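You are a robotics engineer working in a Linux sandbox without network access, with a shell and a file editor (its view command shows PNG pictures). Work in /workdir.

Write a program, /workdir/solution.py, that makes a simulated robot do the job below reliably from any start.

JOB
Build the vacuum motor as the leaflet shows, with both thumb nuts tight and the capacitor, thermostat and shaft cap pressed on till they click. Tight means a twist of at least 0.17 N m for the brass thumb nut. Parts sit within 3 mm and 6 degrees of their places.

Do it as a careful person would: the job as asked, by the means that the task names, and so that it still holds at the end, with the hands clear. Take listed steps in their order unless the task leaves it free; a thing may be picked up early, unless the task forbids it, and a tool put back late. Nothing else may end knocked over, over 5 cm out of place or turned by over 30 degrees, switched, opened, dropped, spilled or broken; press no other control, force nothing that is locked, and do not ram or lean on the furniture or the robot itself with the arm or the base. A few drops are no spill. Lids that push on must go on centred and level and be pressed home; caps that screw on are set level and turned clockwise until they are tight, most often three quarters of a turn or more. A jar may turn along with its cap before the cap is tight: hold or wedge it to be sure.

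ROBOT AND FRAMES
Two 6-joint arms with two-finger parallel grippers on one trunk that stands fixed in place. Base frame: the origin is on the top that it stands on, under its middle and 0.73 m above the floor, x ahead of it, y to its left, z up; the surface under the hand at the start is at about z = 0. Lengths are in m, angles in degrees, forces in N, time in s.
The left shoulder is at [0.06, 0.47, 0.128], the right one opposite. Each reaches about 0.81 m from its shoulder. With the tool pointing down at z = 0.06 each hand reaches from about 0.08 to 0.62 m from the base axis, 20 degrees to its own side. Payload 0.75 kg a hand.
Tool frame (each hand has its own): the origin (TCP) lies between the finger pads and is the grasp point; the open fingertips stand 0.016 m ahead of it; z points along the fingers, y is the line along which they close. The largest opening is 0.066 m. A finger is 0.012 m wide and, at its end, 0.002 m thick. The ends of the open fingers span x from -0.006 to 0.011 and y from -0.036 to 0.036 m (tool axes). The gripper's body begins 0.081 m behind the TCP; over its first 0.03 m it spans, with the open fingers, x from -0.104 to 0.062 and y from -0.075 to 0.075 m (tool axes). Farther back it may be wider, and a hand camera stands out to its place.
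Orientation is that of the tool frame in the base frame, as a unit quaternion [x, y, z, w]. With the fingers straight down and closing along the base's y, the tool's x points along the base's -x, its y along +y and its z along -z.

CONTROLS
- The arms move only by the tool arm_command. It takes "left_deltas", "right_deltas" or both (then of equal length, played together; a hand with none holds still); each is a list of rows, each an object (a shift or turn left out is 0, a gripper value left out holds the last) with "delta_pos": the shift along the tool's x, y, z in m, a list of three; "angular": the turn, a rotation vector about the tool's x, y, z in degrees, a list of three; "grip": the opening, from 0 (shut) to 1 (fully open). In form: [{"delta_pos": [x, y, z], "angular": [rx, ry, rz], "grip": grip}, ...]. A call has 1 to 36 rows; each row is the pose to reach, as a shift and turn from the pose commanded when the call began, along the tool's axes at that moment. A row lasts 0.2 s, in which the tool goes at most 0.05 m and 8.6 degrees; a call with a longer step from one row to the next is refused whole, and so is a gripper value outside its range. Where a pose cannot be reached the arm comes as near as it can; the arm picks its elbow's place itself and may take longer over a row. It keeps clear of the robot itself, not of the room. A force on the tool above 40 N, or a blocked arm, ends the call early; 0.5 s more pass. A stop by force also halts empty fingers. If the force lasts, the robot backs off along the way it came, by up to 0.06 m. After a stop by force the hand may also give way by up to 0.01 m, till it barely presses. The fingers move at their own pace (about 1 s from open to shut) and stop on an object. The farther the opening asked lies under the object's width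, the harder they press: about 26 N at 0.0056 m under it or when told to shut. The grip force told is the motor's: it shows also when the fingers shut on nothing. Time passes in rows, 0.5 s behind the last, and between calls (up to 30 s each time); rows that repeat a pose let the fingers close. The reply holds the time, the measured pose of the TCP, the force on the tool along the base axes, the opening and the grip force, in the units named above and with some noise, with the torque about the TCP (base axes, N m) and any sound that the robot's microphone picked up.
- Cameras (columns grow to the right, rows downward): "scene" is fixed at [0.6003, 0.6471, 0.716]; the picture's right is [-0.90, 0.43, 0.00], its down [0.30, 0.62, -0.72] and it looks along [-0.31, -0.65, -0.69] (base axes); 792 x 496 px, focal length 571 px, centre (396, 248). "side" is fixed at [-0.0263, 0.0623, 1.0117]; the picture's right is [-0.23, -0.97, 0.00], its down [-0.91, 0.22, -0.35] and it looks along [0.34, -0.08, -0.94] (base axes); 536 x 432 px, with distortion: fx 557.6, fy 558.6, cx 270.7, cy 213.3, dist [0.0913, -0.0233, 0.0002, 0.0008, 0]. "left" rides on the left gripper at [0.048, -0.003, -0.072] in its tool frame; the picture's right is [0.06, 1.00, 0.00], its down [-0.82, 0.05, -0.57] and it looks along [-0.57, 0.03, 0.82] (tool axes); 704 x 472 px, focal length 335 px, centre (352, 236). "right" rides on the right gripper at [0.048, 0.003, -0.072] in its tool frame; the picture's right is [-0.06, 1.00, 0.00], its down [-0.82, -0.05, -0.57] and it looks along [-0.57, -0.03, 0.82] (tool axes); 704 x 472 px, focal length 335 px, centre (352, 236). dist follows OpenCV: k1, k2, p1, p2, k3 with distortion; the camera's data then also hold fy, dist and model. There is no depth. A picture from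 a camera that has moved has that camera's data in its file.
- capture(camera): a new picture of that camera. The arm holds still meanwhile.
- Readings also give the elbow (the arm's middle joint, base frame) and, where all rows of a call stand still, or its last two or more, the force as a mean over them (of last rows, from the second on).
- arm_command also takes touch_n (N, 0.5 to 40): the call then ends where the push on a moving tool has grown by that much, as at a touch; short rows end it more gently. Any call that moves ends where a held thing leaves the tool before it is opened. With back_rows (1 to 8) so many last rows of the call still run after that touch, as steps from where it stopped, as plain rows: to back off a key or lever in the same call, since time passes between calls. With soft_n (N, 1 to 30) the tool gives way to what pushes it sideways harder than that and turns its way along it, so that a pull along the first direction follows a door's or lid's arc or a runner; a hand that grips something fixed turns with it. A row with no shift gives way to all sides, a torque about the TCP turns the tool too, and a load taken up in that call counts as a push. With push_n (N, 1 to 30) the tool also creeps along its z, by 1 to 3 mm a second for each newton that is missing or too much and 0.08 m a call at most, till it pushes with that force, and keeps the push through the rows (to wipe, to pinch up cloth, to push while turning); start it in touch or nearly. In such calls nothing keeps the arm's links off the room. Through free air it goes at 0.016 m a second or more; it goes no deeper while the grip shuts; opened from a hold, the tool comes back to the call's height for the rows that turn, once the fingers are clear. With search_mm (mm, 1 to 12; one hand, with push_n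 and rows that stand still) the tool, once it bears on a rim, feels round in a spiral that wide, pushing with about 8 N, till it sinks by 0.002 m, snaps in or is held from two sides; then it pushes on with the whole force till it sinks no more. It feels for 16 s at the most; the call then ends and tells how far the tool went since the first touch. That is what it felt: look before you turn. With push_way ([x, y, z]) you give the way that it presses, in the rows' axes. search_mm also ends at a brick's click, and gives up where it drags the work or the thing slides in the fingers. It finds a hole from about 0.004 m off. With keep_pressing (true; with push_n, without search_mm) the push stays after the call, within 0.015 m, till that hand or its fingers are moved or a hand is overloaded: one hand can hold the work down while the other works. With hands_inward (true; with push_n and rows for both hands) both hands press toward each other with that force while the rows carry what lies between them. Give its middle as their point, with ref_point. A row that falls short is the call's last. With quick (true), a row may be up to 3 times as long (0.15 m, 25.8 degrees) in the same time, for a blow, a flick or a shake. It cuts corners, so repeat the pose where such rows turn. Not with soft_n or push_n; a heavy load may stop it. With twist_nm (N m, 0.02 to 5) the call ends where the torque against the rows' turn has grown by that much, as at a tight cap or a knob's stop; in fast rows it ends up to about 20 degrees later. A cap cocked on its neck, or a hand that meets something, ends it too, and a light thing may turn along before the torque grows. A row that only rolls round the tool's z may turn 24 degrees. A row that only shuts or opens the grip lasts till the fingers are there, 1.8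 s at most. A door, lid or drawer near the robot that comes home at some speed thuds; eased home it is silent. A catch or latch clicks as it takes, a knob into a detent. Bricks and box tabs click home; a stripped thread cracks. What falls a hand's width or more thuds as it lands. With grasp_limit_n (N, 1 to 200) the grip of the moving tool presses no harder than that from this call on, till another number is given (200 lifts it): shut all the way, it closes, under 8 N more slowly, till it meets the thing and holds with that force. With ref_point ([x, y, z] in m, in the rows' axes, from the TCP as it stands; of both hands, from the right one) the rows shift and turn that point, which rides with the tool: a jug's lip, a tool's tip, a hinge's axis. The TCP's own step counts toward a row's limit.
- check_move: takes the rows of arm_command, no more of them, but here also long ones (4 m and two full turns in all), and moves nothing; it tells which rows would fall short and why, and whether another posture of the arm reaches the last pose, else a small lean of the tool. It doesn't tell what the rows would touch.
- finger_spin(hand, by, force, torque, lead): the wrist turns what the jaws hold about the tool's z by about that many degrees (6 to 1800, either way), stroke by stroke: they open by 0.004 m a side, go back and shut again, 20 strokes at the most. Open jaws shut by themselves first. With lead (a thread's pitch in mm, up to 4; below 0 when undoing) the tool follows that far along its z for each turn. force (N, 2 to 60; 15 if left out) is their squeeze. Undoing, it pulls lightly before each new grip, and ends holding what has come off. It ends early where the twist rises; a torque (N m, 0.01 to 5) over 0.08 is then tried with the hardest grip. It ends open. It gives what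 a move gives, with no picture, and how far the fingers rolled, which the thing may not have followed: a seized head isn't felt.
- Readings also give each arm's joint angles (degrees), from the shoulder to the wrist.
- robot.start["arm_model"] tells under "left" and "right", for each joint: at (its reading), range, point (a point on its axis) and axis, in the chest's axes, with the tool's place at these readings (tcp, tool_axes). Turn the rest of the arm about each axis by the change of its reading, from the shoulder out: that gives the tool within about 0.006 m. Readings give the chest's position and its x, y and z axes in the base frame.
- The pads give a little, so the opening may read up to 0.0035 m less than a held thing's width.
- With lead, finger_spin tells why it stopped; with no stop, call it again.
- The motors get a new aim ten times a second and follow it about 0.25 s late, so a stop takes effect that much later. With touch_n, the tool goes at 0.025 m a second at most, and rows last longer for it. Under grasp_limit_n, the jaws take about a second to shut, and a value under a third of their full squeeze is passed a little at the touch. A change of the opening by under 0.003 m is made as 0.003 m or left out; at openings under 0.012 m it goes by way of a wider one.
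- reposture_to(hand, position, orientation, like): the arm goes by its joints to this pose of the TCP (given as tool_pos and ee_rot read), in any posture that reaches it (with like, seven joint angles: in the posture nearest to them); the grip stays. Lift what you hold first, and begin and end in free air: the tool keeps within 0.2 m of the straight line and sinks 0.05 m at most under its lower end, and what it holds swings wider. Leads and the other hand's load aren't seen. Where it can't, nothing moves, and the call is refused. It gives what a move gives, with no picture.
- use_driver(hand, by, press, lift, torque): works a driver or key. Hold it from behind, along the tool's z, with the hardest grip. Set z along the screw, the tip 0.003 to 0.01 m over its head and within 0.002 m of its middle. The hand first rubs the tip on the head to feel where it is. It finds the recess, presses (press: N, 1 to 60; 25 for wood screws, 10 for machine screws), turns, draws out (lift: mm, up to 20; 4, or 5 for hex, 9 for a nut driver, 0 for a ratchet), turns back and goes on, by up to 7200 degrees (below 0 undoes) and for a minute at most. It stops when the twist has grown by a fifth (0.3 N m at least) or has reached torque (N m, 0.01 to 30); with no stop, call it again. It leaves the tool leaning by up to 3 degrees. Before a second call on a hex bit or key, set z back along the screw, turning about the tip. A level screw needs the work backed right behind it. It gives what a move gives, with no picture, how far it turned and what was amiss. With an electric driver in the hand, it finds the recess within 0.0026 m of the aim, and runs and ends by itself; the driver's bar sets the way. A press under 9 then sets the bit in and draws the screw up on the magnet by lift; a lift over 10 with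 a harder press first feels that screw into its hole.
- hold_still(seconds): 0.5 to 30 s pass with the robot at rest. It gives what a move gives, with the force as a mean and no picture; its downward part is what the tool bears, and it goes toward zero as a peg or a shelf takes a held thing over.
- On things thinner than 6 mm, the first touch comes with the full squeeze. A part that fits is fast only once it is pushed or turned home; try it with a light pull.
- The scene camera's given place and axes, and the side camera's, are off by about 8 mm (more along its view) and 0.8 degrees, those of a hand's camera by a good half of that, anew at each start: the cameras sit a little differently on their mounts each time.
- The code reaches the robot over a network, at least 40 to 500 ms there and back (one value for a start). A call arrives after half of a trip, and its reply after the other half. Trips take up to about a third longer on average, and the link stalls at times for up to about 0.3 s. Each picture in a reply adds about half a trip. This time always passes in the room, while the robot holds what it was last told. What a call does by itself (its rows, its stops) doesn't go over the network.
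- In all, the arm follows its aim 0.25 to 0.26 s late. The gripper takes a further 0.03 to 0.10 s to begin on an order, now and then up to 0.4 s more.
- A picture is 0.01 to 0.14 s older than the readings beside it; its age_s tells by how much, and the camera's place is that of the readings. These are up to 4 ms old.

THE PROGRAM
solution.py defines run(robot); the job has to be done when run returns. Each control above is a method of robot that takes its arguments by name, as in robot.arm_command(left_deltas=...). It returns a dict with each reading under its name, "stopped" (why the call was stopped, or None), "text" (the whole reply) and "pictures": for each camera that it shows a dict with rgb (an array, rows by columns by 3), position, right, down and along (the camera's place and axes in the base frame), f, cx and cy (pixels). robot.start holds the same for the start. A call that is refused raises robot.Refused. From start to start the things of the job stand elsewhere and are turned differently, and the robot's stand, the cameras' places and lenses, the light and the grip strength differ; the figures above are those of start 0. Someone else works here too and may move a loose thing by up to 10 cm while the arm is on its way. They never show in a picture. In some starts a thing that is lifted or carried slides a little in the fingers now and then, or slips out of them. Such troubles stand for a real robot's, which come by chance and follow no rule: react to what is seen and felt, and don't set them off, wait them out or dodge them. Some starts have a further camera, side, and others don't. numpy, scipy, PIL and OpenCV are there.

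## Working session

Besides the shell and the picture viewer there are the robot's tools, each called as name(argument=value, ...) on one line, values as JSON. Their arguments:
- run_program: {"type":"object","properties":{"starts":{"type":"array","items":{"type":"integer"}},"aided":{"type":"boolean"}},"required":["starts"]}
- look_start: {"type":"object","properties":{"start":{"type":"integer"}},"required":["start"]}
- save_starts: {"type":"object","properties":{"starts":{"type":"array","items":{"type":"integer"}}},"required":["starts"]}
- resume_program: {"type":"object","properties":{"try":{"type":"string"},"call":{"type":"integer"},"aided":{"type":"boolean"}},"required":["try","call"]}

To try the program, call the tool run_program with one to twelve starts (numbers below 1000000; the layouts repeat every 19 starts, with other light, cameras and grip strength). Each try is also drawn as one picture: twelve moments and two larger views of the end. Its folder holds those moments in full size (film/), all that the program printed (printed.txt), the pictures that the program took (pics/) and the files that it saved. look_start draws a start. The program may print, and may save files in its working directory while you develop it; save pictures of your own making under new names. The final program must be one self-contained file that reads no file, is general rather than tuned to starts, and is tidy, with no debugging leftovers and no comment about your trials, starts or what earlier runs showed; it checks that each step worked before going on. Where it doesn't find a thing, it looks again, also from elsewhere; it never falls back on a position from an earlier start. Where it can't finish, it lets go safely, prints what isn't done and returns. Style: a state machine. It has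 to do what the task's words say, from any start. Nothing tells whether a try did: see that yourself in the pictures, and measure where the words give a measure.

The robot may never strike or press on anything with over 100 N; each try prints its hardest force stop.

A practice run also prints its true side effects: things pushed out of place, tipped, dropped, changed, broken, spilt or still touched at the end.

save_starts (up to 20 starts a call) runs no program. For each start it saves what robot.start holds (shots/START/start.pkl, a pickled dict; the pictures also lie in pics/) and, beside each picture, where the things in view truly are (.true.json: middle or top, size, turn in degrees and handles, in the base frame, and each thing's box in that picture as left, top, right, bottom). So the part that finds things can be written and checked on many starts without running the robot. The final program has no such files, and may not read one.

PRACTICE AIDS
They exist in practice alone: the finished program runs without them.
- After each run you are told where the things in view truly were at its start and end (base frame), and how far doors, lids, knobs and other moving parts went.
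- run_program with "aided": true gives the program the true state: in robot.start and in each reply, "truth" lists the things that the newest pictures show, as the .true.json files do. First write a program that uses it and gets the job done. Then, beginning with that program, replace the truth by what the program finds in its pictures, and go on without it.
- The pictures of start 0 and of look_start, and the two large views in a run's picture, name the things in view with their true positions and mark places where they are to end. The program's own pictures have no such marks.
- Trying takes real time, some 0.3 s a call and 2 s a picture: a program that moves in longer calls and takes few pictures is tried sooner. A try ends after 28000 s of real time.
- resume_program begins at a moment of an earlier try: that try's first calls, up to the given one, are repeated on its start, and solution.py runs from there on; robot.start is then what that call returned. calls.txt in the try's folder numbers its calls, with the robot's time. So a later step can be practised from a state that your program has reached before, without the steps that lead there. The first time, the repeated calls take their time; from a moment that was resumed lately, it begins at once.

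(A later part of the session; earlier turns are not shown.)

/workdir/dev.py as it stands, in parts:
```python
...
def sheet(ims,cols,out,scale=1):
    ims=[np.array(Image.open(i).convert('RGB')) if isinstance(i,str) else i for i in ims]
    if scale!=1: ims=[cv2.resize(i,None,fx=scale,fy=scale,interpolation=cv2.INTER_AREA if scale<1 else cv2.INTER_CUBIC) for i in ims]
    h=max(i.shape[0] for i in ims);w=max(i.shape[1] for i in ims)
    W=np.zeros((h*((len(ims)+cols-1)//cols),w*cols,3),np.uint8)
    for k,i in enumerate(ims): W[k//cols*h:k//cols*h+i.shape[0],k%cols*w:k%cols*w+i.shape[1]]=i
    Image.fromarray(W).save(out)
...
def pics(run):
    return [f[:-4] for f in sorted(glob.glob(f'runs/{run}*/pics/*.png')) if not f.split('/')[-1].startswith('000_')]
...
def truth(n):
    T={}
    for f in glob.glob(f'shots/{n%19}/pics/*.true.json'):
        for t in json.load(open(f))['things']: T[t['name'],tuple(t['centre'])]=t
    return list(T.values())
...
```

```bash
cd /workdir && cat src/60_scene.py
```

```text
# ---------------------------------------------------------------- what is known of the bench

MAT_TOP = 0.012
SIGHT = unit(np.array([-0.24, 0, 1]))


def post(x, y, radius, low, high):
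    levels = np.arange(low, high + 1e-6, 0.012)
    return np.vstack([circle((x, y), radius, level, 0.012)[0] for level in levels])


class Scene:
    """The things, the growing motor and the arms' errors, which are estimated with the housing's place."""

    def __init__(self, arms):
        self.arms = arms
        self.things = []
        self.built = [(HOUSING, np.eye(4))]
        self.housing = None
        self.mat = np.array([[0.15, -0.45], [0.50, 0.45]])
        self.place = np.zeros(3)
        self.doubt = np.diag(np.r_[Arm.ERROR_SPREAD, Arm.ERROR_SPREAD, 30, 30, 10] ** 2)
        self.fixtures = [post(0, 0, 0.025, 0, 0.45), post(0, 0, 0.055, 0, 0.025)] + [
            post(*arm.shoulder[:2], radius, low, high) for arm in arms
            for radius, low, high in ((0.115, 0, 0.024), (0.075, 0.024, 0.17))]

    @staticmethod
    def housing_at(place):
        return pose(about(Z, place[2]), (place[0] * MM, place[1] * MM, MAT_TOP))

    def put_housing(self, frame, doubt=(30, 30, 10)):
        self.housing = frame
        self.place = np.r_[frame[:2, 3] / MM, heading(frame[:3, 0])]
        self.doubt[-3:], self.doubt[:, -3:] = 0, 0
        self.doubt[-3:, -3:] = np.diag(np.square(doubt))

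    def find_housing(self, picture, stir=0.0, screens=(), slide=0, tries=6, least=0.5, learn=True):
        """Fits the motor in a picture, given how many millimetres it may have moved, and learns from the fit."""
        arm, size = picture.arm, len(Arm.ERROR_SPREAD)
        first = self.arms.index(arm) * size
        state = np.r_[self.arms[0].errors, self.arms[1].errors, self.place]

        def predict(values):
            return inverse(arm.tool_at(picture.joints, values[first:first + size]) @ arm.mount) @ self.housing_at(values[-3:])

        expected, rate = predict(state), np.zeros((6, len(state)))
        for index in [*range(first, first + size), -3, -2, -1]:
            rate[:, index] = gap(expected, predict(state + 0.01 * np.eye(len(state))[index])) / 0.01
        doubt = self.doubt + np.diag(np.r_[np.zeros(2 * size), stir, stir, stir] ** 2)
        spread_seen = rate @ doubt @ rate.T + np.linalg.inv(certainty(0.4, 0.2))
        found = fit(picture, self.built, expected, np.linalg.inv(spread_seen), screens, slide, tries=tries)
        if found.score < least or found.shown < 0.2:
            return None
        if not learn:
            return found
        gain = doubt @ rate.T @ np.linalg.inv(spread_seen)
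        state += gain @ gap(expected, found.frame)
        self.doubt = doubt - gain @ (spread_seen - np.linalg.inv(found.information)) @ gain.T
        self.arms[0].errors, self.arms[1].errors, self.place = state[:size], state[size:-3], state[-3:]
        self.housing = picture.camera @ found.frame
        return found

    def calibrate(self, pictures):
        """Learns from the clearest pictures first; returns those in which the housing was found."""
        fits = [(self.find_housing(picture, slide=60, tries=45, learn=False), picture) for picture in pictures]
        ranked = sorted((pair for pair in fits if pair[0]), key=lambda pair: -pair[0].score)
        return [picture for _, picture in ranked if self.find_housing(picture, slide=60, tries=45, least=0.58)]

    def ground(self, points, margin=0.0):
        """The height of the table or the mat under the points."""
        flat = np.asarray(points)[..., :2]
        return MAT_TOP * ((flat > self.mat[0] - margin) & (flat < self.mat[1] + margin)).all(-1)

    def obstacles(self, ignore=()):
        clouds = [apply(thing.frame, thing.kind.shape.cloud) for thing in self.things if thing not in ignore]
        motor = [apply(self.housing @ place, shape.cloud) for shape, place in self.built]
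        return np.vstack(clouds + motor + self.fixtures)

    def headroom(self, points):
        """How far points stay above the bench and short of the leaflet that leans behind the mat."""
        leaflet = (self.mat[1, 0] + 0.015 - points[..., 0]) * 0.88 + points[..., 2] * 0.47
        return np.minimum(points[..., 2] - self.ground(points, 0.003), leaflet).min(-1)

    def clearance(self, tool, opening, obstacles, load=None):
        """The least distances from the room of the fingers, and of the gripper's body and a (shape, pose) load."""
        near = (obstacles - tool[:3, 3]) @ tool[:3, :3]
        near = np.vstack([near[(abs(near - [-0.025, 0, -0.08]) < [0.12, 0.11, 0.19]).all(1)], [0, 0, 1]])
        fingers, body = (part.min() for part in hand_distances(near, opening))
        finger_corners, body_corners = hand_corners(opening)
        fingers = min(fingers, self.headroom(apply(tool, finger_corners)))
        body = min(body, self.headroom(apply(tool, body_corners)))
        if load:
            shape, frame = load[0], tool @ load[1]
            outside = abs((obstacles - frame[:3, 3]) @ frame[:3, :3] - shape.centre) - (shape.box[1] - shape.centre)
            body = min(body, outside.max(1).min(), self.headroom(apply(frame, shape.cloud)))
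        return fingers, body

    def route(self, arm, goal, opening, load=None, ignore=()):
        """Joint readings that lead to a tool pose well clear of everything, or None."""
        obstacles = self.obstacles(ignore)
        start, end = arm.joints, arm.joints_for(goal)

        def room(joints):
            return min(self.clearance(arm.tool_at(joints), opening, obstacles, load))

        def free(a, b):
            count = math.ceil(abs(b - a).max() / 2.5) + 1
            least = min(0.016, *[room(joints) - 0.003 for joints in (a, b) if joints is start or joints is end], 1)
            shares = sorted(np.arange(1, count + 1) / count, key=lambda share: abs(share - 0.5))
            return all(room(a + share * (b - a)) > least for share in shares)

        def raised(joints, height):
            tool = arm.tool_at(joints)
            inward = unit((arm.shoulder - tool[:3, 3]) * [1, 1, 0])
            for back in (0, 0.02, 0.04, 0.07, 0.1):
                higher = arm.joints_for(shift(*(inward * back + Z * height)) @ tool)
                if arm.spare(higher) > -2 and abs(higher - joints).max() < 60:
                    return [higher]
            return []

        hub = np.r_[start[0], -22, 100, 0, 85, start[5]], np.r_[end[0], -22, 100, 0, 85, end[5]]
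        for up, down in ((0, 0), (0.06, 0), (0, 0.06), (0.06, 0.06), (0.13, 0), (0, 0.13), (0.13, 0.13), (0.2, 0.2)):
            for middle in ([], list(hub)):
                path = [start] + (raised(start, up) if up else []) + middle + (raised(end, down) if down else []) + [end]
                if all(free(a, b) for a, b in zip(path, path[1:])):
                    return path[1:]
        return None


def viewpoint(arm, target, distance, axes):
    """The tool pose that shows the target in the clear part of the picture, just beyond the fingertips."""
    return pose(axes, target - axes @ (distance * SIGHT + arm.mount[:3, 3]))
```

```bash
cd /workdir && cut -c1-200 src/65_spot.py; cat exp.py dev.py t8.py t16.py
```

```text
# ---------------------------------------------------------------- finding parts by their paint and outline

# Each paint is a mix of (share, means, spreads) over log red/green, log blue/green and log brightness.
PAINTS = {
    "mat": [(0.85, -0.30, -0.17, 4.39, 0.04, 0.035, 0.20), (0.15, -0.26, -0.16, 3.95, 0.05, 0.05, 0.35)],
    "wood": [(0.80, 0.22, -0.37, 4.74, 0.035, 0.05, 0.22), (0.20, 0.22, -0.36, 4.25, 0.04, 0.06, 0.40)],
    "steel": [(0.65, 0.05, -0.06, 4.89, 0.07, 0.04, 0.28), (0.20, -0.25, -0.17, 4.10, 0.12, 0.05, 0.21),
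              (0.15, 0.21, -0.36, 4.38, 0.05, 0.08, 0.19)],
    "grey": [(0.90, 0.02, -0.06, 4.60, 0.035, 0.035, 0.25), (0.10, -0.13, -0.11, 4.11, 0.07, 0.04, 0.20)],
    "iron": [(0.71, 0.01, -0.02, 4.31, 0.04, 0.04, 0.23), (0.29, 0.00, -0.13, 3.90, 0.21, 0.07, 0.37)],
    "black": [(0.73, 0.02, -0.04, 3.98, 0.04, 0.04, 0.23), (0.27, -0.08, -0.14, 3.69, 0.11, 0.09, 0.32)],
    "hole": [(0.6, 0.02, -0.10, 3.60, 0.10, 0.10, 0.40), (0.4, 0.15, -0.35, 3.80, 0.20, 0.25, 0.40)],
    "white": [(0.81, 0.04, -0.12, 5.05, 0.03, 0.04, 0.26), (0.19, 0.04, -0.16, 4.52, 0.05, 0.04, 0.23)],
    "copper": [(0.43, 0.54, -0.56, 4.37, 0.06, 0.08, 0.29), (0.39, 0.65, -0.74, 4.15, 0.05, 0.09, 0.29),
               (0.18, 0.30, -0.34, 4.21, 0.14, 0.11, 0.68)],
    "brown": [(0.89, 0.48, -0.29, 4.27, 0.05, 0.05, 0.20), (0.11, 0.42, -0.34, 3.94, 0.13, 0.10, 0.33)],
    "brass": [(0.46, 0.27, -0.96, 4.51, 0.03, 0.10, 0.17), (0.39, -0.06, -0.83, 3.69, 0.12, 0.30, 0.25),
              (0.15, 0.19, -0.65, 4.47, 0.06, 0.12, 0.22)],
    "yellow": [(0.85, 0.19, -1.10, 4.75, 0.03, 0.11, 0.18), (0.15, 0.20, -1.25, 4.35, 0.04, 0.18, 0.22)],
    "red": [(0.71, 0.85, -0.14, 4.45, 0.12, 0.05, 0.18), (0.23, 0.56, -0.10, 4.59, 0.14, 0.04, 0.18),
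            (0.06, 1.00, -0.17, 4.27, 0.08, 0.05, 0.22)]}
PAINT_INDEX = {name: index for index, name in enumerate(PAINTS)}
MAT_RGB, WOOD_RGB = np.array([62, 87, 72]), np.array([141, 112, 74])


def hues(rgb):
    logs = np.log(rgb + 10)
    return np.stack([logs[..., 0] - logs[..., 1], logs[..., 2] - logs[..., 1], logs.mean(-1)], -1)


def paint_table():
    """The log likelihood of each paint for 64 levels of red, green and blue."""
    colours = hues(np.indices((64, 64, 64), np.float32).reshape(3, -1).T * 4 + 2)
    table = [sum(mix[0] * np.exp(-0.5 * (((colours - mix[1:4]) / mix[4:]) ** 2).sum(1)) / (15.7 * np.prod(mix[4:]))
                 for mix in mixes) for mixes in PAINTS.values()]
    return np.log(np.array(table, np.float32).T + 0.25)


PAINT_TABLE = paint_table()


def on_level(picture, pixels, height):
    """Where the rays through pixels meet a level plane."""
    camera = picture.camera
    rays = picture.rays(pixels) @ camera[:3, :3].T
    return camera[:3, 3] + rays * (height - camera[2, 3]) / np.minimum(rays[..., 2:], -0.01)


def bench_view(picture):
    """The colours evened out by those of mat and table, each pixel's place on the bench, and the mat's pixels."""
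    rgb = cv2.GaussianBlur(picture.rgb.astype(np.float32), (0, 0), 0.8)
    places = on_level(picture, np.indices(rgb.shape[:2])[::-1].transpose(1, 2, 0), MAT_TOP)
    red, blue, _ = np.moveaxis(hues(rgb), -1, 0)
    bench = (picture.free > 0) & (abs(places[..., 0] - 0.29) < 0.29) & (abs(places[..., 1]) < 0.6)
    green = bench & (red < -0.17) & (blue < 0.1)
    wooden = bench & (abs(red - 0.22) < 0.12) & (abs(blue + 0.38) < 0.17)
    gain = np.median(np.vstack([MAT_RGB / (rgb[green] + 0.1), WOOD_RGB / (rgb[wooden] + 0.1), np.ones(3)]), 0)
    return np.clip(rgb * gain, 0, 255), places, green


def find_mat(pictures):
    """The mat's near right and far left corners."""
    points = []
    for picture in pictures:
        _, places, green = bench_view(picture)
        green = cv2.morphologyEx(green.astype(np.uint8), cv2.MORPH_OPEN, np.ones((7, 7), np.uint8)) > 0
        points.append(places[green & (np.linalg.norm(places - picture.camera[:3, 3], axis=2) < 0.38)][:, :2])
    return np.percentile(np.vstack(points), (0.05, 99.95), axis=0) + [[-0.001], [0.001]]


def paint_odds(picture, scene):
    """For each pixel and paint: how much likelier that paint is there than bare bench."""
    rgb, places, _ = bench_view(picture)
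    likely = PAINT_TABLE[(rgb.astype(int) >> 2) @ [4096, 64, 1]]
    inside = np.minimum(places[..., :2] - scene.mat[0], scene.mat[1] - places[..., :2]).min(-1)
    bare = np.maximum(likely[..., 0] - 9 * (inside < -0.009), likely[..., 1] - 9 * (inside > 0.009))
    usable = (picture.free > 0) & (places[..., 0] < scene.mat[1, 0] + 0.015) & (places[..., 0] > 0) & (abs(places[..., 1]) < 0.6)
    return np.clip(likely - bare[..., None], -3, 3) * usable[..., None].astype(np.float32)


def blank_out(picture, odds, clouds, frame=np.eye(4)):
    """Takes no more notice of what the outlines of clouds of points cover."""
    covered = np.zeros(odds.shape[:2], np.uint8)
    for cloud in clouds:
        seen = apply(inverse(picture.camera) @ frame, cloud)
        seen = seen[seen[:, 2] > 0.03]
        if len(seen) > 2:
            cv2.fillConvexPoly(covered, cv2.convexHull(np.round(picture.project(seen)).astype(np.int32)), 1)
    odds[cv2.dilate(covered, np.ones((7, 7), np.uint8)) > 0] = 0


def painted_samples(shape, frame):
    """Face samples in sight of the camera, their paints, and the square millimetres that each stands for."""
    return samples_towards(shape, tuple(np.round(5 * unit(inverse(frame)[:3, 3] - shape.centre))))


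@functools.lru_cache(maxsize=None)
def samples_towards(shape, way):
    every, way = max(1, len(shape.faces) // 330), unit(np.array(way))
    index = shape.shuffle[::every]
    index = index[shape.normals[index] @ way > 0.1]
    index = index[~shape.hides(shape.faces[index], shape.centre + 0.25 * way)]
    paints = np.array([PAINT_INDEX[paint] for paint in shape.paints[index]])
    return shape.faces[index], paints, shape.normals[index] @ way * every * (1.3 * shape.step / MM) ** 2


def paint_scores(picture, odds, samples, frames):
    """For each pose in the camera's frame, the summed odds of the samples' paints."""
    points, paints, areas = samples
    pixels = picture.project(points @ frames[:, :3, :3].transpose(0, 2, 1) + frames[:, None, :3, 3])
    columns, rows = np.moveaxis(np.round(pixels).astype(int), -1, 0)
    height, width = odds.shape[:2]
    inside = (columns >= 0) & (columns < width) & (rows >= 0) & (rows < height)
    return (odds[rows.clip(0, height - 1), columns.clip(0, width - 1), paints] * inside) @ areas


class Sighting(Thing):
    """A part as one picture shows it: paint and score tell, from 0 to 1, how well colours and edges agree."""

    def __init__(self, kind, frame, paint, area, found):
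        super().__init__(kind, frame)
        self.paint, self.score, self.shown = paint, found.score, found.shown
        self.quality = paint + 2.5 * (found.score - 0.45)
        self.merit = math.sqrt(area) * self.quality


def resting_poses(scene, kind, picture, pixel):
    """Groups of like poses in which a part may lie at a pixel: level, or propped on the mat's edge if that is near."""
    shape, place, camera = kind.shape, on_level(picture, pixel, 0.018), picture.camera[:3, 3]
    gaps = np.r_[place[:2] - scene.mat[0], scene.mat[1] - place[:2]]
    hinge = np.cross(Z, (-X, -Y, X, Y)[np.argmin(gaps)])
    props = [(0, floor) for floor in {MAT_TOP * (gaps.min() > margin) for margin in (-0.005, 0.008)}]
    if abs(gaps.min()) < min(shape.radius, 0.045) + 0.003:
        props += [(slant, 0) for slant in (16, 32, 48)]
    for rotations in kind.postures():
        for slant, floor in props:
            group = []
            for rotation in about(hinge, slant) @ rotations:
                height = floor - ((shape.cloud - shape.centre) @ rotation[2]).min()
                centre = camera + (place - camera) * (height - camera[2]) / (place[2] - camera[2])
                group.append(pose(rotation, centre - rotation @ shape.centre))
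            yield group, slant


def sight(picture, odds, scene, kind, pixel):
    """The best way to explain what lies round a pixel as a part of that kind."""
    shape, view = kind.shape, inverse(picture.camera)
    line = np.linspace(-1, 1, 7) * (0.25 * shape.radius + 0.003)
    slides = np.array([shift(x, y) for x in line for y in line])
    rough = []
    for group, slant in resting_poses(scene, kind, picture, pixel):
        trials = []
        for frame in group:
            samples = painted_samples(shape, view @ frame)
            scores = paint_scores(picture, odds, samples, view @ slides @ frame) / samples[2].sum()
            trials.append((scores.max(), slides[scores.argmax()] @ frame, slant))
        trials.sort(key=lambda trial: -trial[0])
        rough += trials[:1] + [trial for trial in trials if np.linalg.norm(gap(trial[1], trials[0][1])[3:]) > 0.7][:not slant]
    least = max(0.5, 0.55 * max(trial[0] for trial in rough))
    sightings = [refine(picture, odds, kind, frame, slant) for score, frame, slant in rough if score > least]
    return max(sightings, key=lambda sighting: sighting.merit, default=None)


def refine(picture, odds, kind, frame, slant):
    """Brings a rough pose onto the colours, then onto the edges."""
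    shape, view, chance = kind.shape, inverse(picture.camera), np.random.default_rng(0)
    middle, centred = frame @ shift(*shape.centre), shift(*-shape.centre)
    samples, tilt = painted_samples(shape, view @ frame), 8 if slant else 0.7
    leeway = np.r_[np.array([1, 1, 0]) * (0.05 * shape.radius + MM), np.radians([tilt / 2, tilt / 2, 4])]
    for scale in (1, 0.6, 0.3):
        steps = np.vstack([np.zeros(6), chance.normal(size=(40, 6)) * leeway * scale])
        trials = np.tile(middle, (len(steps), 1, 1))
        trials[:, :3, :3] = Rotation.from_rotvec(steps[:, 3:]).as_matrix() @ middle[:3, :3]
        trials[:, :3, 3] += steps[:, :3]
        middle = trials[paint_scores(picture, odds, samples, view @ trials @ centred).argmax()]
    prior = certainty((2.5, 2.5, 3 if slant else 1.5), (tilt, tilt, 5), view[:3, :3])
    found = fit(picture, [(shape, centred)], view @ middle, prior, reaches=(4, 3, 2))
    samples = painted_samples(shape, found.frame @ centred)
    area = samples[2].sum()
    paint = paint_scores(picture, odds, samples, (found.frame @ centred)[None])[0] / area / 3
    return Sighting(kind, picture.camera @ found.frame @ centred, paint, area * (0.8 if slant else 1), found)


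def seeds(picture, odds, kind):
    """Pixels round which a kind's key paints are thick."""
    size = min(kind.shape.radius, 0.035) * picture.focal / picture.camera[2, 3]
    key = np.maximum(odds[..., [PAINT_INDEX[paint] for paint in kind.keys]].max(-1), 0)
    thick = cv2.GaussianBlur(key, (0, 0), 0.6 * size)
    peaks = (thick >= cv2.dilate(thick, np.ones((int(size) | 1,) * 2, np.uint8))) & (thick > 0.28)
    return np.argwhere(peaks)[:, ::-1].astype(float)


def overlap(a, b):
    """Whether two things claim the same room."""
    small, large = sorted((a, b), key=lambda thing: thing.kind.shape.radius)
    away = (apply(large.frame, large.kind.shape.cloud) - small.centre) * [1, 1, 0.5]
    return np.linalg.norm(away, axis=1).min() < 0.009 or np.linalg.norm((large.centre - small.centre)[:2]) < 0.018


def spot(picture, scene, near=None, within=0.0):
    """The loose parts that a picture shows, or those of them within a distance of a point."""
    odds = paint_odds(picture, scene)
    blank_out(picture, odds, scene.fixtures)
    for shape, place in scene.built:
        blank_out(picture, odds, shape.pieces, scene.housing @ place)
    kept = []
    for large in (True, False):
        sightings = []
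        for kind in [kind for kind in KINDS.values() if (kind.shape.radius > 0.03) == large]:
            for pixel in seeds(picture, odds, kind):
                place = on_level(picture, pixel, 0.02)
                close = near is None or np.linalg.norm((place - near)[:2]) < within + kind.shape.radius
                if close and np.linalg.norm(place - picture.camera[:3, 3]) < 0.42:
                    sightings.append(sight(picture, odds, scene, kind, pixel))
        for sighting in sorted(filter(None, sightings), key=lambda sighting: -sighting.merit):
            if sighting.quality > 0.35 and sighting.shown > 0.55 and not any(overlap(sighting, other) for other in kept):
                kept.append(sighting)
                blank_out(picture, odds, sighting.kind.shape.pieces, sighting.frame)
    return kept
import pickle,time
SURVEY=[(.24,.42,.22,-10),(.37,.40,.22,-5),(.37,.22,.235,3),(.33,.07,.235,7),(.22,.05,.235,0),(.12,.07,.23,0),(.11,.24,.22,-5),(.24,.24,.225,-10)]
CAL=[(.28,12,0,0),(.25,22,0,85),(.25,28,50,0),(.34,42,0,0),(.25,28,-50,0),(.25,22,0,-85),(.23,32,0,-150)]
def run(robot):
    arms=[Arm(robot,n) for n in('left','right')];log=[];scene=Scene(arms)
    H=[t for t in robot.start['truth']['things'] if t['name']=='motor housing'] if isinstance(robot.start['truth'],dict) else [t for t in robot.start['truth'] if t['name']=='motor housing']
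    H=H[0]
    scene.put_housing(pose(about(Z,H['yaw']),(*H['centre'][:2],MAT_TOP)))
    def shot(a,tag):
        p=a.look();log.append((a.name,tag,a.joints,a.width));return p
    def go(a,T):
        t=time.time();path=scene.route(a,T,.066)
        if path is None: print('no route');return False
        if not a.follow(path): print(a.reply['text'][-200:])
        return True
    home=lambda a:pose(tool_axes(0,0),(.25,a.side*.42,.25))
    for a in arms[::-1]:
        a.follow([a.joints_for(pose(tool_axes(10,-a.side*30),(.28,a.side*.3,.27))),a.joints_for(home(a))])
    for a in arms:
        s=a.side;P=[]
        for (x,y,z,lean) in SURVEY:
            if go(a,pose(tool_axes(lean,0),(x,s*y,z))): P.append(shot(a,'survey'))
        fs=a.find_fingers(P);sc=[]
        for k,(d,lean,to,roll) in enumerate(CAL):
            c=apply(scene.housing,(0,0,.05));h=heading(c-a.shoulder)
            T=viewpoint(a,c,d,tool_axes(lean,h+s*to,s*roll))
            if not a.reaches(T): sc.append('x');continue
            if not go(a,T): continue
            p=shot(a,'cal');f=scene.find_housing(p,slide=60 if k==0 else 25,tries=8)
            sc.append(f and int(100*f.score))
        print(a.name[0],int(fs*100),*sc)
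        go(a,home(a))
    print(np.round(scene.place-[H['centre'][0]*1e3,H['centre'][1]*1e3,H['yaw']],1))
    pickle.dump(dict(log=log,arms=[(a.errors,a.mount,a.nominal_mount) for a in arms],place=scene.place,doubt=scene.doubt,truth=robot.start['truth']),open('log.pkl','wb'))
import json, numpy as np, cv2
from PIL import Image
from scipy.spatial.transform import Rotation as Rot
np.set_printoptions(precision=4,suppress=True,linewidth=200)
def load(path):
    d=json.load(open(path+'.json'))
    d={k:(np.array(v) if isinstance(v,list) else v) for k,v in d.items()}
    d['rgb']=np.array(Image.open(path+'.png').convert('RGB'))
    return d
def ray(p,u,v):
    d=p['along']+p['right']*(u-p['cx'])/p['f']+p['down']*(v-p['cy'])/p['f']
    return p['position'],d/np.linalg.norm(d)
def tri(rays):
    A=0;b=0
    for o,d in rays:
        M=np.eye(3)-np.outer(d,d);A=A+M;b=b+M@o
    return np.linalg.solve(A,b)
def sheet(ims,cols,out,scale=1):
    ims=[np.array(Image.open(i).convert('RGB')) if isinstance(i,str) else i for i in ims]
    if scale!=1: ims=[cv2.resize(i,None,fx=scale,fy=scale,interpolation=cv2.INTER_AREA if scale<1 else cv2.INTER_CUBIC) for i in ims]
    h=max(i.shape[0] for i in ims);w=max(i.shape[1] for i in ims)
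    W=np.zeros((h*((len(ims)+cols-1)//cols),w*cols,3),np.uint8)
    for k,i in enumerate(ims): W[k//cols*h:k//cols*h+i.shape[0],k%cols*w:k%cols*w+i.shape[1]]=i
    Image.fromarray(W).save(out)
import glob
def pics(run):
    return [f[:-4] for f in sorted(glob.glob(f'runs/{run}*/pics/*.png')) if not f.split('/')[-1].startswith('000_')]
def src(*names):
    g={}
    for f in sorted(glob.glob('/workdir/src/*.py')):
        if not names or f.split('/')[-1][:2] in names: exec(compile(open(f).read(),f,'exec'),g)
    import types;m=types.ModuleType('m');m.__dict__.update(g);m.G=g;return m
def overlay(m,pic,bodies,k=2,crop=None,screens=()):
    im=cv2.resize(pic.rgb,None,fx=k,fy=k,interpolation=cv2.INTER_CUBIC);allp=[]
    for j,(mem,fr) in enumerate(bodies):
        P,T=m.visible_edges(pic,mem,fr,screens,limit=3000)
        uv=pic.project(m.apply(fr,P));allp.append(uv)
        for u,v in (uv+.5)*k-.5:
            if abs(u)<1e4 and abs(v)<1e4: cv2.circle(im,(int(round(u*16)),int(round(v*16))),10,[(255,0,255),(0,255,255),(255,255,0),(0,0,255)][j%4],-1,cv2.LINE_AA,4)
    if crop:
        uv=allp[0];c=(uv.min(0)+uv.max(0))/2*k;x0=int(np.clip(c[0]-crop/2,0,im.shape[1]-crop));y0=int(np.clip(c[1]-crop/2,0,max(0,im.shape[0]-crop)))
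        im=im[y0:y0+crop,x0:x0+crop]
    return im
import pickle
class _R: pass
def restore(m,run):
    "arms, scene, pictures of a survey run"
    d=sorted(glob.glob(f'runs/{run}*'))[0];S=pickle.load(open(d+'/log.pkl','rb'));n=int(d.split('start')[1])
    r=_R();r.start=pickle.load(open(f'shots/{n%19}/start.pkl','rb'))
    arms=[m.Arm(r,h) for h in('left','right')]
    for a,(e,mo,no) in zip(arms,S['arms']): a.errors,a.mount,a.nominal_mount=e,mo,no
    sc=m.Scene(arms);sc.place,sc.doubt=S['place'],S['doubt'];sc.housing=sc.housing_at(sc.place);P=[]
    for f,(h,tag,j,w) in zip(pics(d[5:]+'/../'+d[5:]) if 0 else [f[:-4] for f in sorted(glob.glob(d+'/pics/*.png')) if not f.split('/')[-1].startswith('000_')],S['log']):
        a=arms[h=='right'];p=m.Picture(load(f),a);p.joints,p.width,p.tag=j,w,tag;a.mask_fingers(p);P.append(p)
    return sc,P
def truth(n):
    T={}
    for f in glob.glob(f'shots/{n%19}/pics/*.true.json'):
        for t in json.load(open(f))['things']: T[t['name'],tuple(t['centre'])]=t
    return list(T.values())
def adopt(m,sc,f,width=.066):
    a=sc.arms['right' in f];p=m.Picture(load(f),a);p.joints=a.backward(p.read@m.inverse(a.nominal_mount));p.width=width;return a.mask_fingers(p)
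def crop(p,world,half,k):
    u,v=p.project((np.linalg.inv(p.camera)@np.r_[world,1])[:3]);return cv2.resize(cv2.getRectSubPix(np.ascontiguousarray(p.rgb),(2*half,2*half),(float(u),float(v))),None,fx=k,fy=k,interpolation=cv2.INTER_CUBIC)
from dev import *
import sys,time
m=src()
def runof(n): return f'007_start{n}' if n<2 else f'008_start{n}' if n<11 else f'009_start{n}'
if __name__=='__main__':
  for n in map(int,sys.argv[1:]):
    sc0,P=restore(m,runof(n));H=[t for t in truth(n) if t['name']=='motor housing'][0];t0=time.time()
    sc=m.Scene(sc0.arms);fs=[]
    for a in sc.arms:
        a.errors=np.zeros(18);fs.append(a.find_fingers([p for p in P if p.arm is a and p.tag=='survey']))
        for p in P:
            if p.arm is a: a.mask_fingers(p)
    rng=np.random.default_rng(n)
    sc.put_housing(m.pose(m.about(m.Z,H['yaw']+rng.normal()*3),(*(H['centre'][:2]+rng.normal(size=2)*.008),m.MAT_TOP)))
    C=[p for p in P if p.tag=='cal'];r=[]
    sc.calibrate(C)
    for p in C:
        f=sc.find_housing(p,learn=False);r.append(f and int(f.score*100))
    print(n,np.round(fs,2),*r,np.round(sc.place-[H['centre'][0]*1e3,H['centre'][1]*1e3,H['yaw']],1),int(time.time()-t0),flush=True)
    d=glob.glob(f'runs/{runof(n)}')[0];S=pickle.load(open(d+'/log.pkl','rb'))
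    S.update(arms=[(a.errors,a.mount,a.nominal_mount) for a in sc.arms],place=sc.place,doubt=sc.doubt);pickle.dump(S,open(d+'/log.pkl','wb'))
from t8 import *
NAME={'ball bearing':'bearing','long steel spacer':'steel spacer','short nylon spacer':'nylon spacer','carbon brush':'brush','cooling fan':'fan','brass thumb nut':'thumb nut'}
def show(p,S,k=1):
    im=overlay(m,p,[([(s.kind.shape,np.eye(4))],m.inverse(p.camera)@s.frame) for s in S],k) if S else p.rgb.copy()
    for s in S:
        u,v=p.project(m.apply(m.inverse(p.camera),s.centre))*k;cv2.putText(im,f'{s.kind.name[:7]} {s.paint:.1f} {s.score:.2f}',(int(u)-30,int(v)+28),0,.42,(255,255,255),1,cv2.LINE_AA)
    return im
if __name__=='__main__':
    n=int(sys.argv[1]);sc,P=restore(m,runof(n));P=[p for p in P if p.tag=='survey'];sc.mat=m.find_mat(P);print(sc.mat.T.ravel());out=[]
    for i in map(int,sys.argv[2:]):
        p=P[i];t=time.time();S=m.spot(p,sc);print(i,round(time.time()-t,1));out.append(show(p,S))
    sheet(out,2,'v/a.png')
```

View /workdir/start0/pics/000_scene.png

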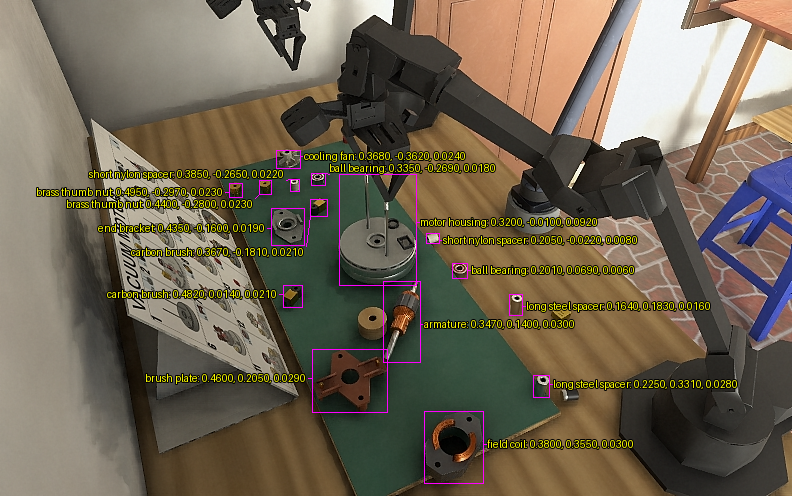

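```bash
cd /workdir && python3 -c "
from dev import *
for t in truth(0): print(json.dumps(t)[:420])
"; ls runs; ls runs/004_start0 runs/004_start0/pics | head -60
```

```text
{"name": "motor housing", "centre": [0.32, -0.01, 0.092], "size": [0.132, 0.132, 0.159], "yaw": -90.0, "tilt": 0, "foot_top_z": [0.012, 0.171], "box": [86, 0, 359, 131]}
{"name": "ball bearing", "centre": [0.201, 0.069, 0.006], "size": [0.026, 0.026, 0.012], "yaw": 59.0, "tilt": 0, "foot_top_z": [0.0, 0.012]}
{"name": "ball bearing", "centre": [0.335, -0.269, 0.018], "size": [0.026, 0.026, 0.012], "yaw": -4.0, "tilt": 0, "foot_top_z": [0.012, 0.024]}
{"name": "long steel spacer", "centre": [0.164, 0.183, 0.016], "size": [0.016, 0.016, 0.032], "yaw": -170.0, "tilt": 0, "foot_top_z": [0.0, 0.032]}
{"name": "short nylon spacer", "centre": [0.385, -0.265, 0.022], "size": [0.016, 0.016, 0.019], "yaw": 82.0, "tilt": 0, "foot_top_z": [0.012, 0.031], "box": [0, 106, 4, 117]}
{"name": "long steel spacer", "centre": [0.225, 0.331, 0.028], "size": [0.016, 0.016, 0.032], "yaw": 29.0, "tilt": 0, "foot_top_z": [0.012, 0.044]}
{"name": "short nylon spacer", "centre": [0.205, -0.022, 0.008], "size": [0.016, 0.016, 0.019], "yaw": 90.0, "tilt": 90, "foot_top_z": [-0.002, 0.018]}
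{"name": "field coil", "centre": [0.38, 0.355, 0.03], "size": [0.092, 0.056, 0.036], "yaw": -152.0, "tilt": 0, "foot_top_z": [0.012, 0.048], "box": [658, 75, 704, 186]}
{"name": "armature", "centre": [0.347, 0.14, 0.03], "size": [0.037, 0.037, 0.16], "yaw": 137.0, "tilt": 90, "foot_top_z": [0.008, 0.052], "box": [394, 0, 522, 154]}
{"name": "brush plate", "centre": [0.46, 0.205, 0.029], "size": [0.094, 0.104, 0.034], "yaw": -90.0, "tilt": 0, "foot_top_z": [0.012, 0.046], "box": [454, 154, 538, 254]}
{"name": "carbon brush", "centre": [0.367, -0.181, 0.021], "size": [0.016, 0.036, 0.018], "yaw": -65.0, "tilt": 0, "foot_top_z": [0.012, 0.03], "box": [44, 65, 99, 115]}
{"name": "carbon brush", "centre": [0.482, 0.014, 0.021], "size": [0.016, 0.036, 0.018], "yaw": 124.0, "tilt": 0, "foot_top_z": [0.012, 0.03], "box": [296, 199, 326, 235]}
{"name": "end bracket", "centre": [0.435, -0.16, 0.019], "size": [0.098, 0.054, 0.014], "yaw": -90.0, "tilt": 0, "foot_top_z": [0.012, 0.026], "box": [72, 137, 177, 174]}
{"name": "cooling fan", "centre": [0.368, -0.362, 0.024], "size": [0.05, 0.05, 0.024], "yaw": 114.0, "tilt": 0, "foot_top_z": [0.012, 0.036]}
{"name": "brass thumb nut", "centre": [0.44, -0.28, 0.023], "size": [0.022, 0.022, 0.022], "yaw": -44.0, "tilt": 0, "foot_top_z": [0.012, 0.034], "box": [0, 159, 19, 185]}
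{"name": "brass thumb nut", "centre": [0.495, -0.297, 0.023], "size": [0.022, 0.022, 0.022], "yaw": 94.0, "tilt": 0, "foot_top_z": [0.012, 0.034]}
002_start0
003_start0
004_start0
005_start1
006_start0
006_start1
007_start0
007_start1
008_start10
008_start2
008_start3
008_start4
008_start5
008_start6
008_start7
008_start8
008_start9
009_start11
009_start12
009_start13
009_start14
009_start15
009_start16
009_start17
009_start18
runs/004_start0:
calls.txt
film
film.png
log.pkl
pics
printed.txt
solution.py

runs/004_start0/pics:
000_left.json
000_left.png
000_right.json
000_right.png
000_scene.json
000_scene.png
000_side.json
000_side.png
004_left.json
004_left.png
007_left.json
007_left.png
010_left.json
010_left.png
012_left.json
012_left.png
017_left.json
017_left.png
019_left.json
019_left.png
022_left.json
022_left.png
027_left.json
027_left.png
029_left.json
029_left.png
032_left.json
032_left.png
037_left.json
037_left.png
039_left.json
039_left.png
042_left.json
042_left.png
044_left.json
044_left.png
049_left.json
049_left.png
051_left.json
051_left.png
054_left.json
054_left.png
059_left.json
059_left.png
061_left.json
061_left.png
064_left.json
064_left.png
066_left.json
066_left.png
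```

```bash
cd /workdir && ls -t v | head -80
```

```text
a.png
o1
o2
b.png
scene_16.png
scene_12.png
scene_8.png
scene_4.png
scene_0.png
```

```bash
cd /workdir && python3 -c "
from dev import *
fs=pics('004_start0')
ims=[]
for f in fs:
    im=np.array(Image.open(f+'.png').convert('RGB'));cv2.putText(im,f[-8:],(10,40),0,1.3,(255,255,0),3);ims.append(im)
sheet(ims,6,'v/a.png',.33);print(len(fs))
"
```

```text
72
```

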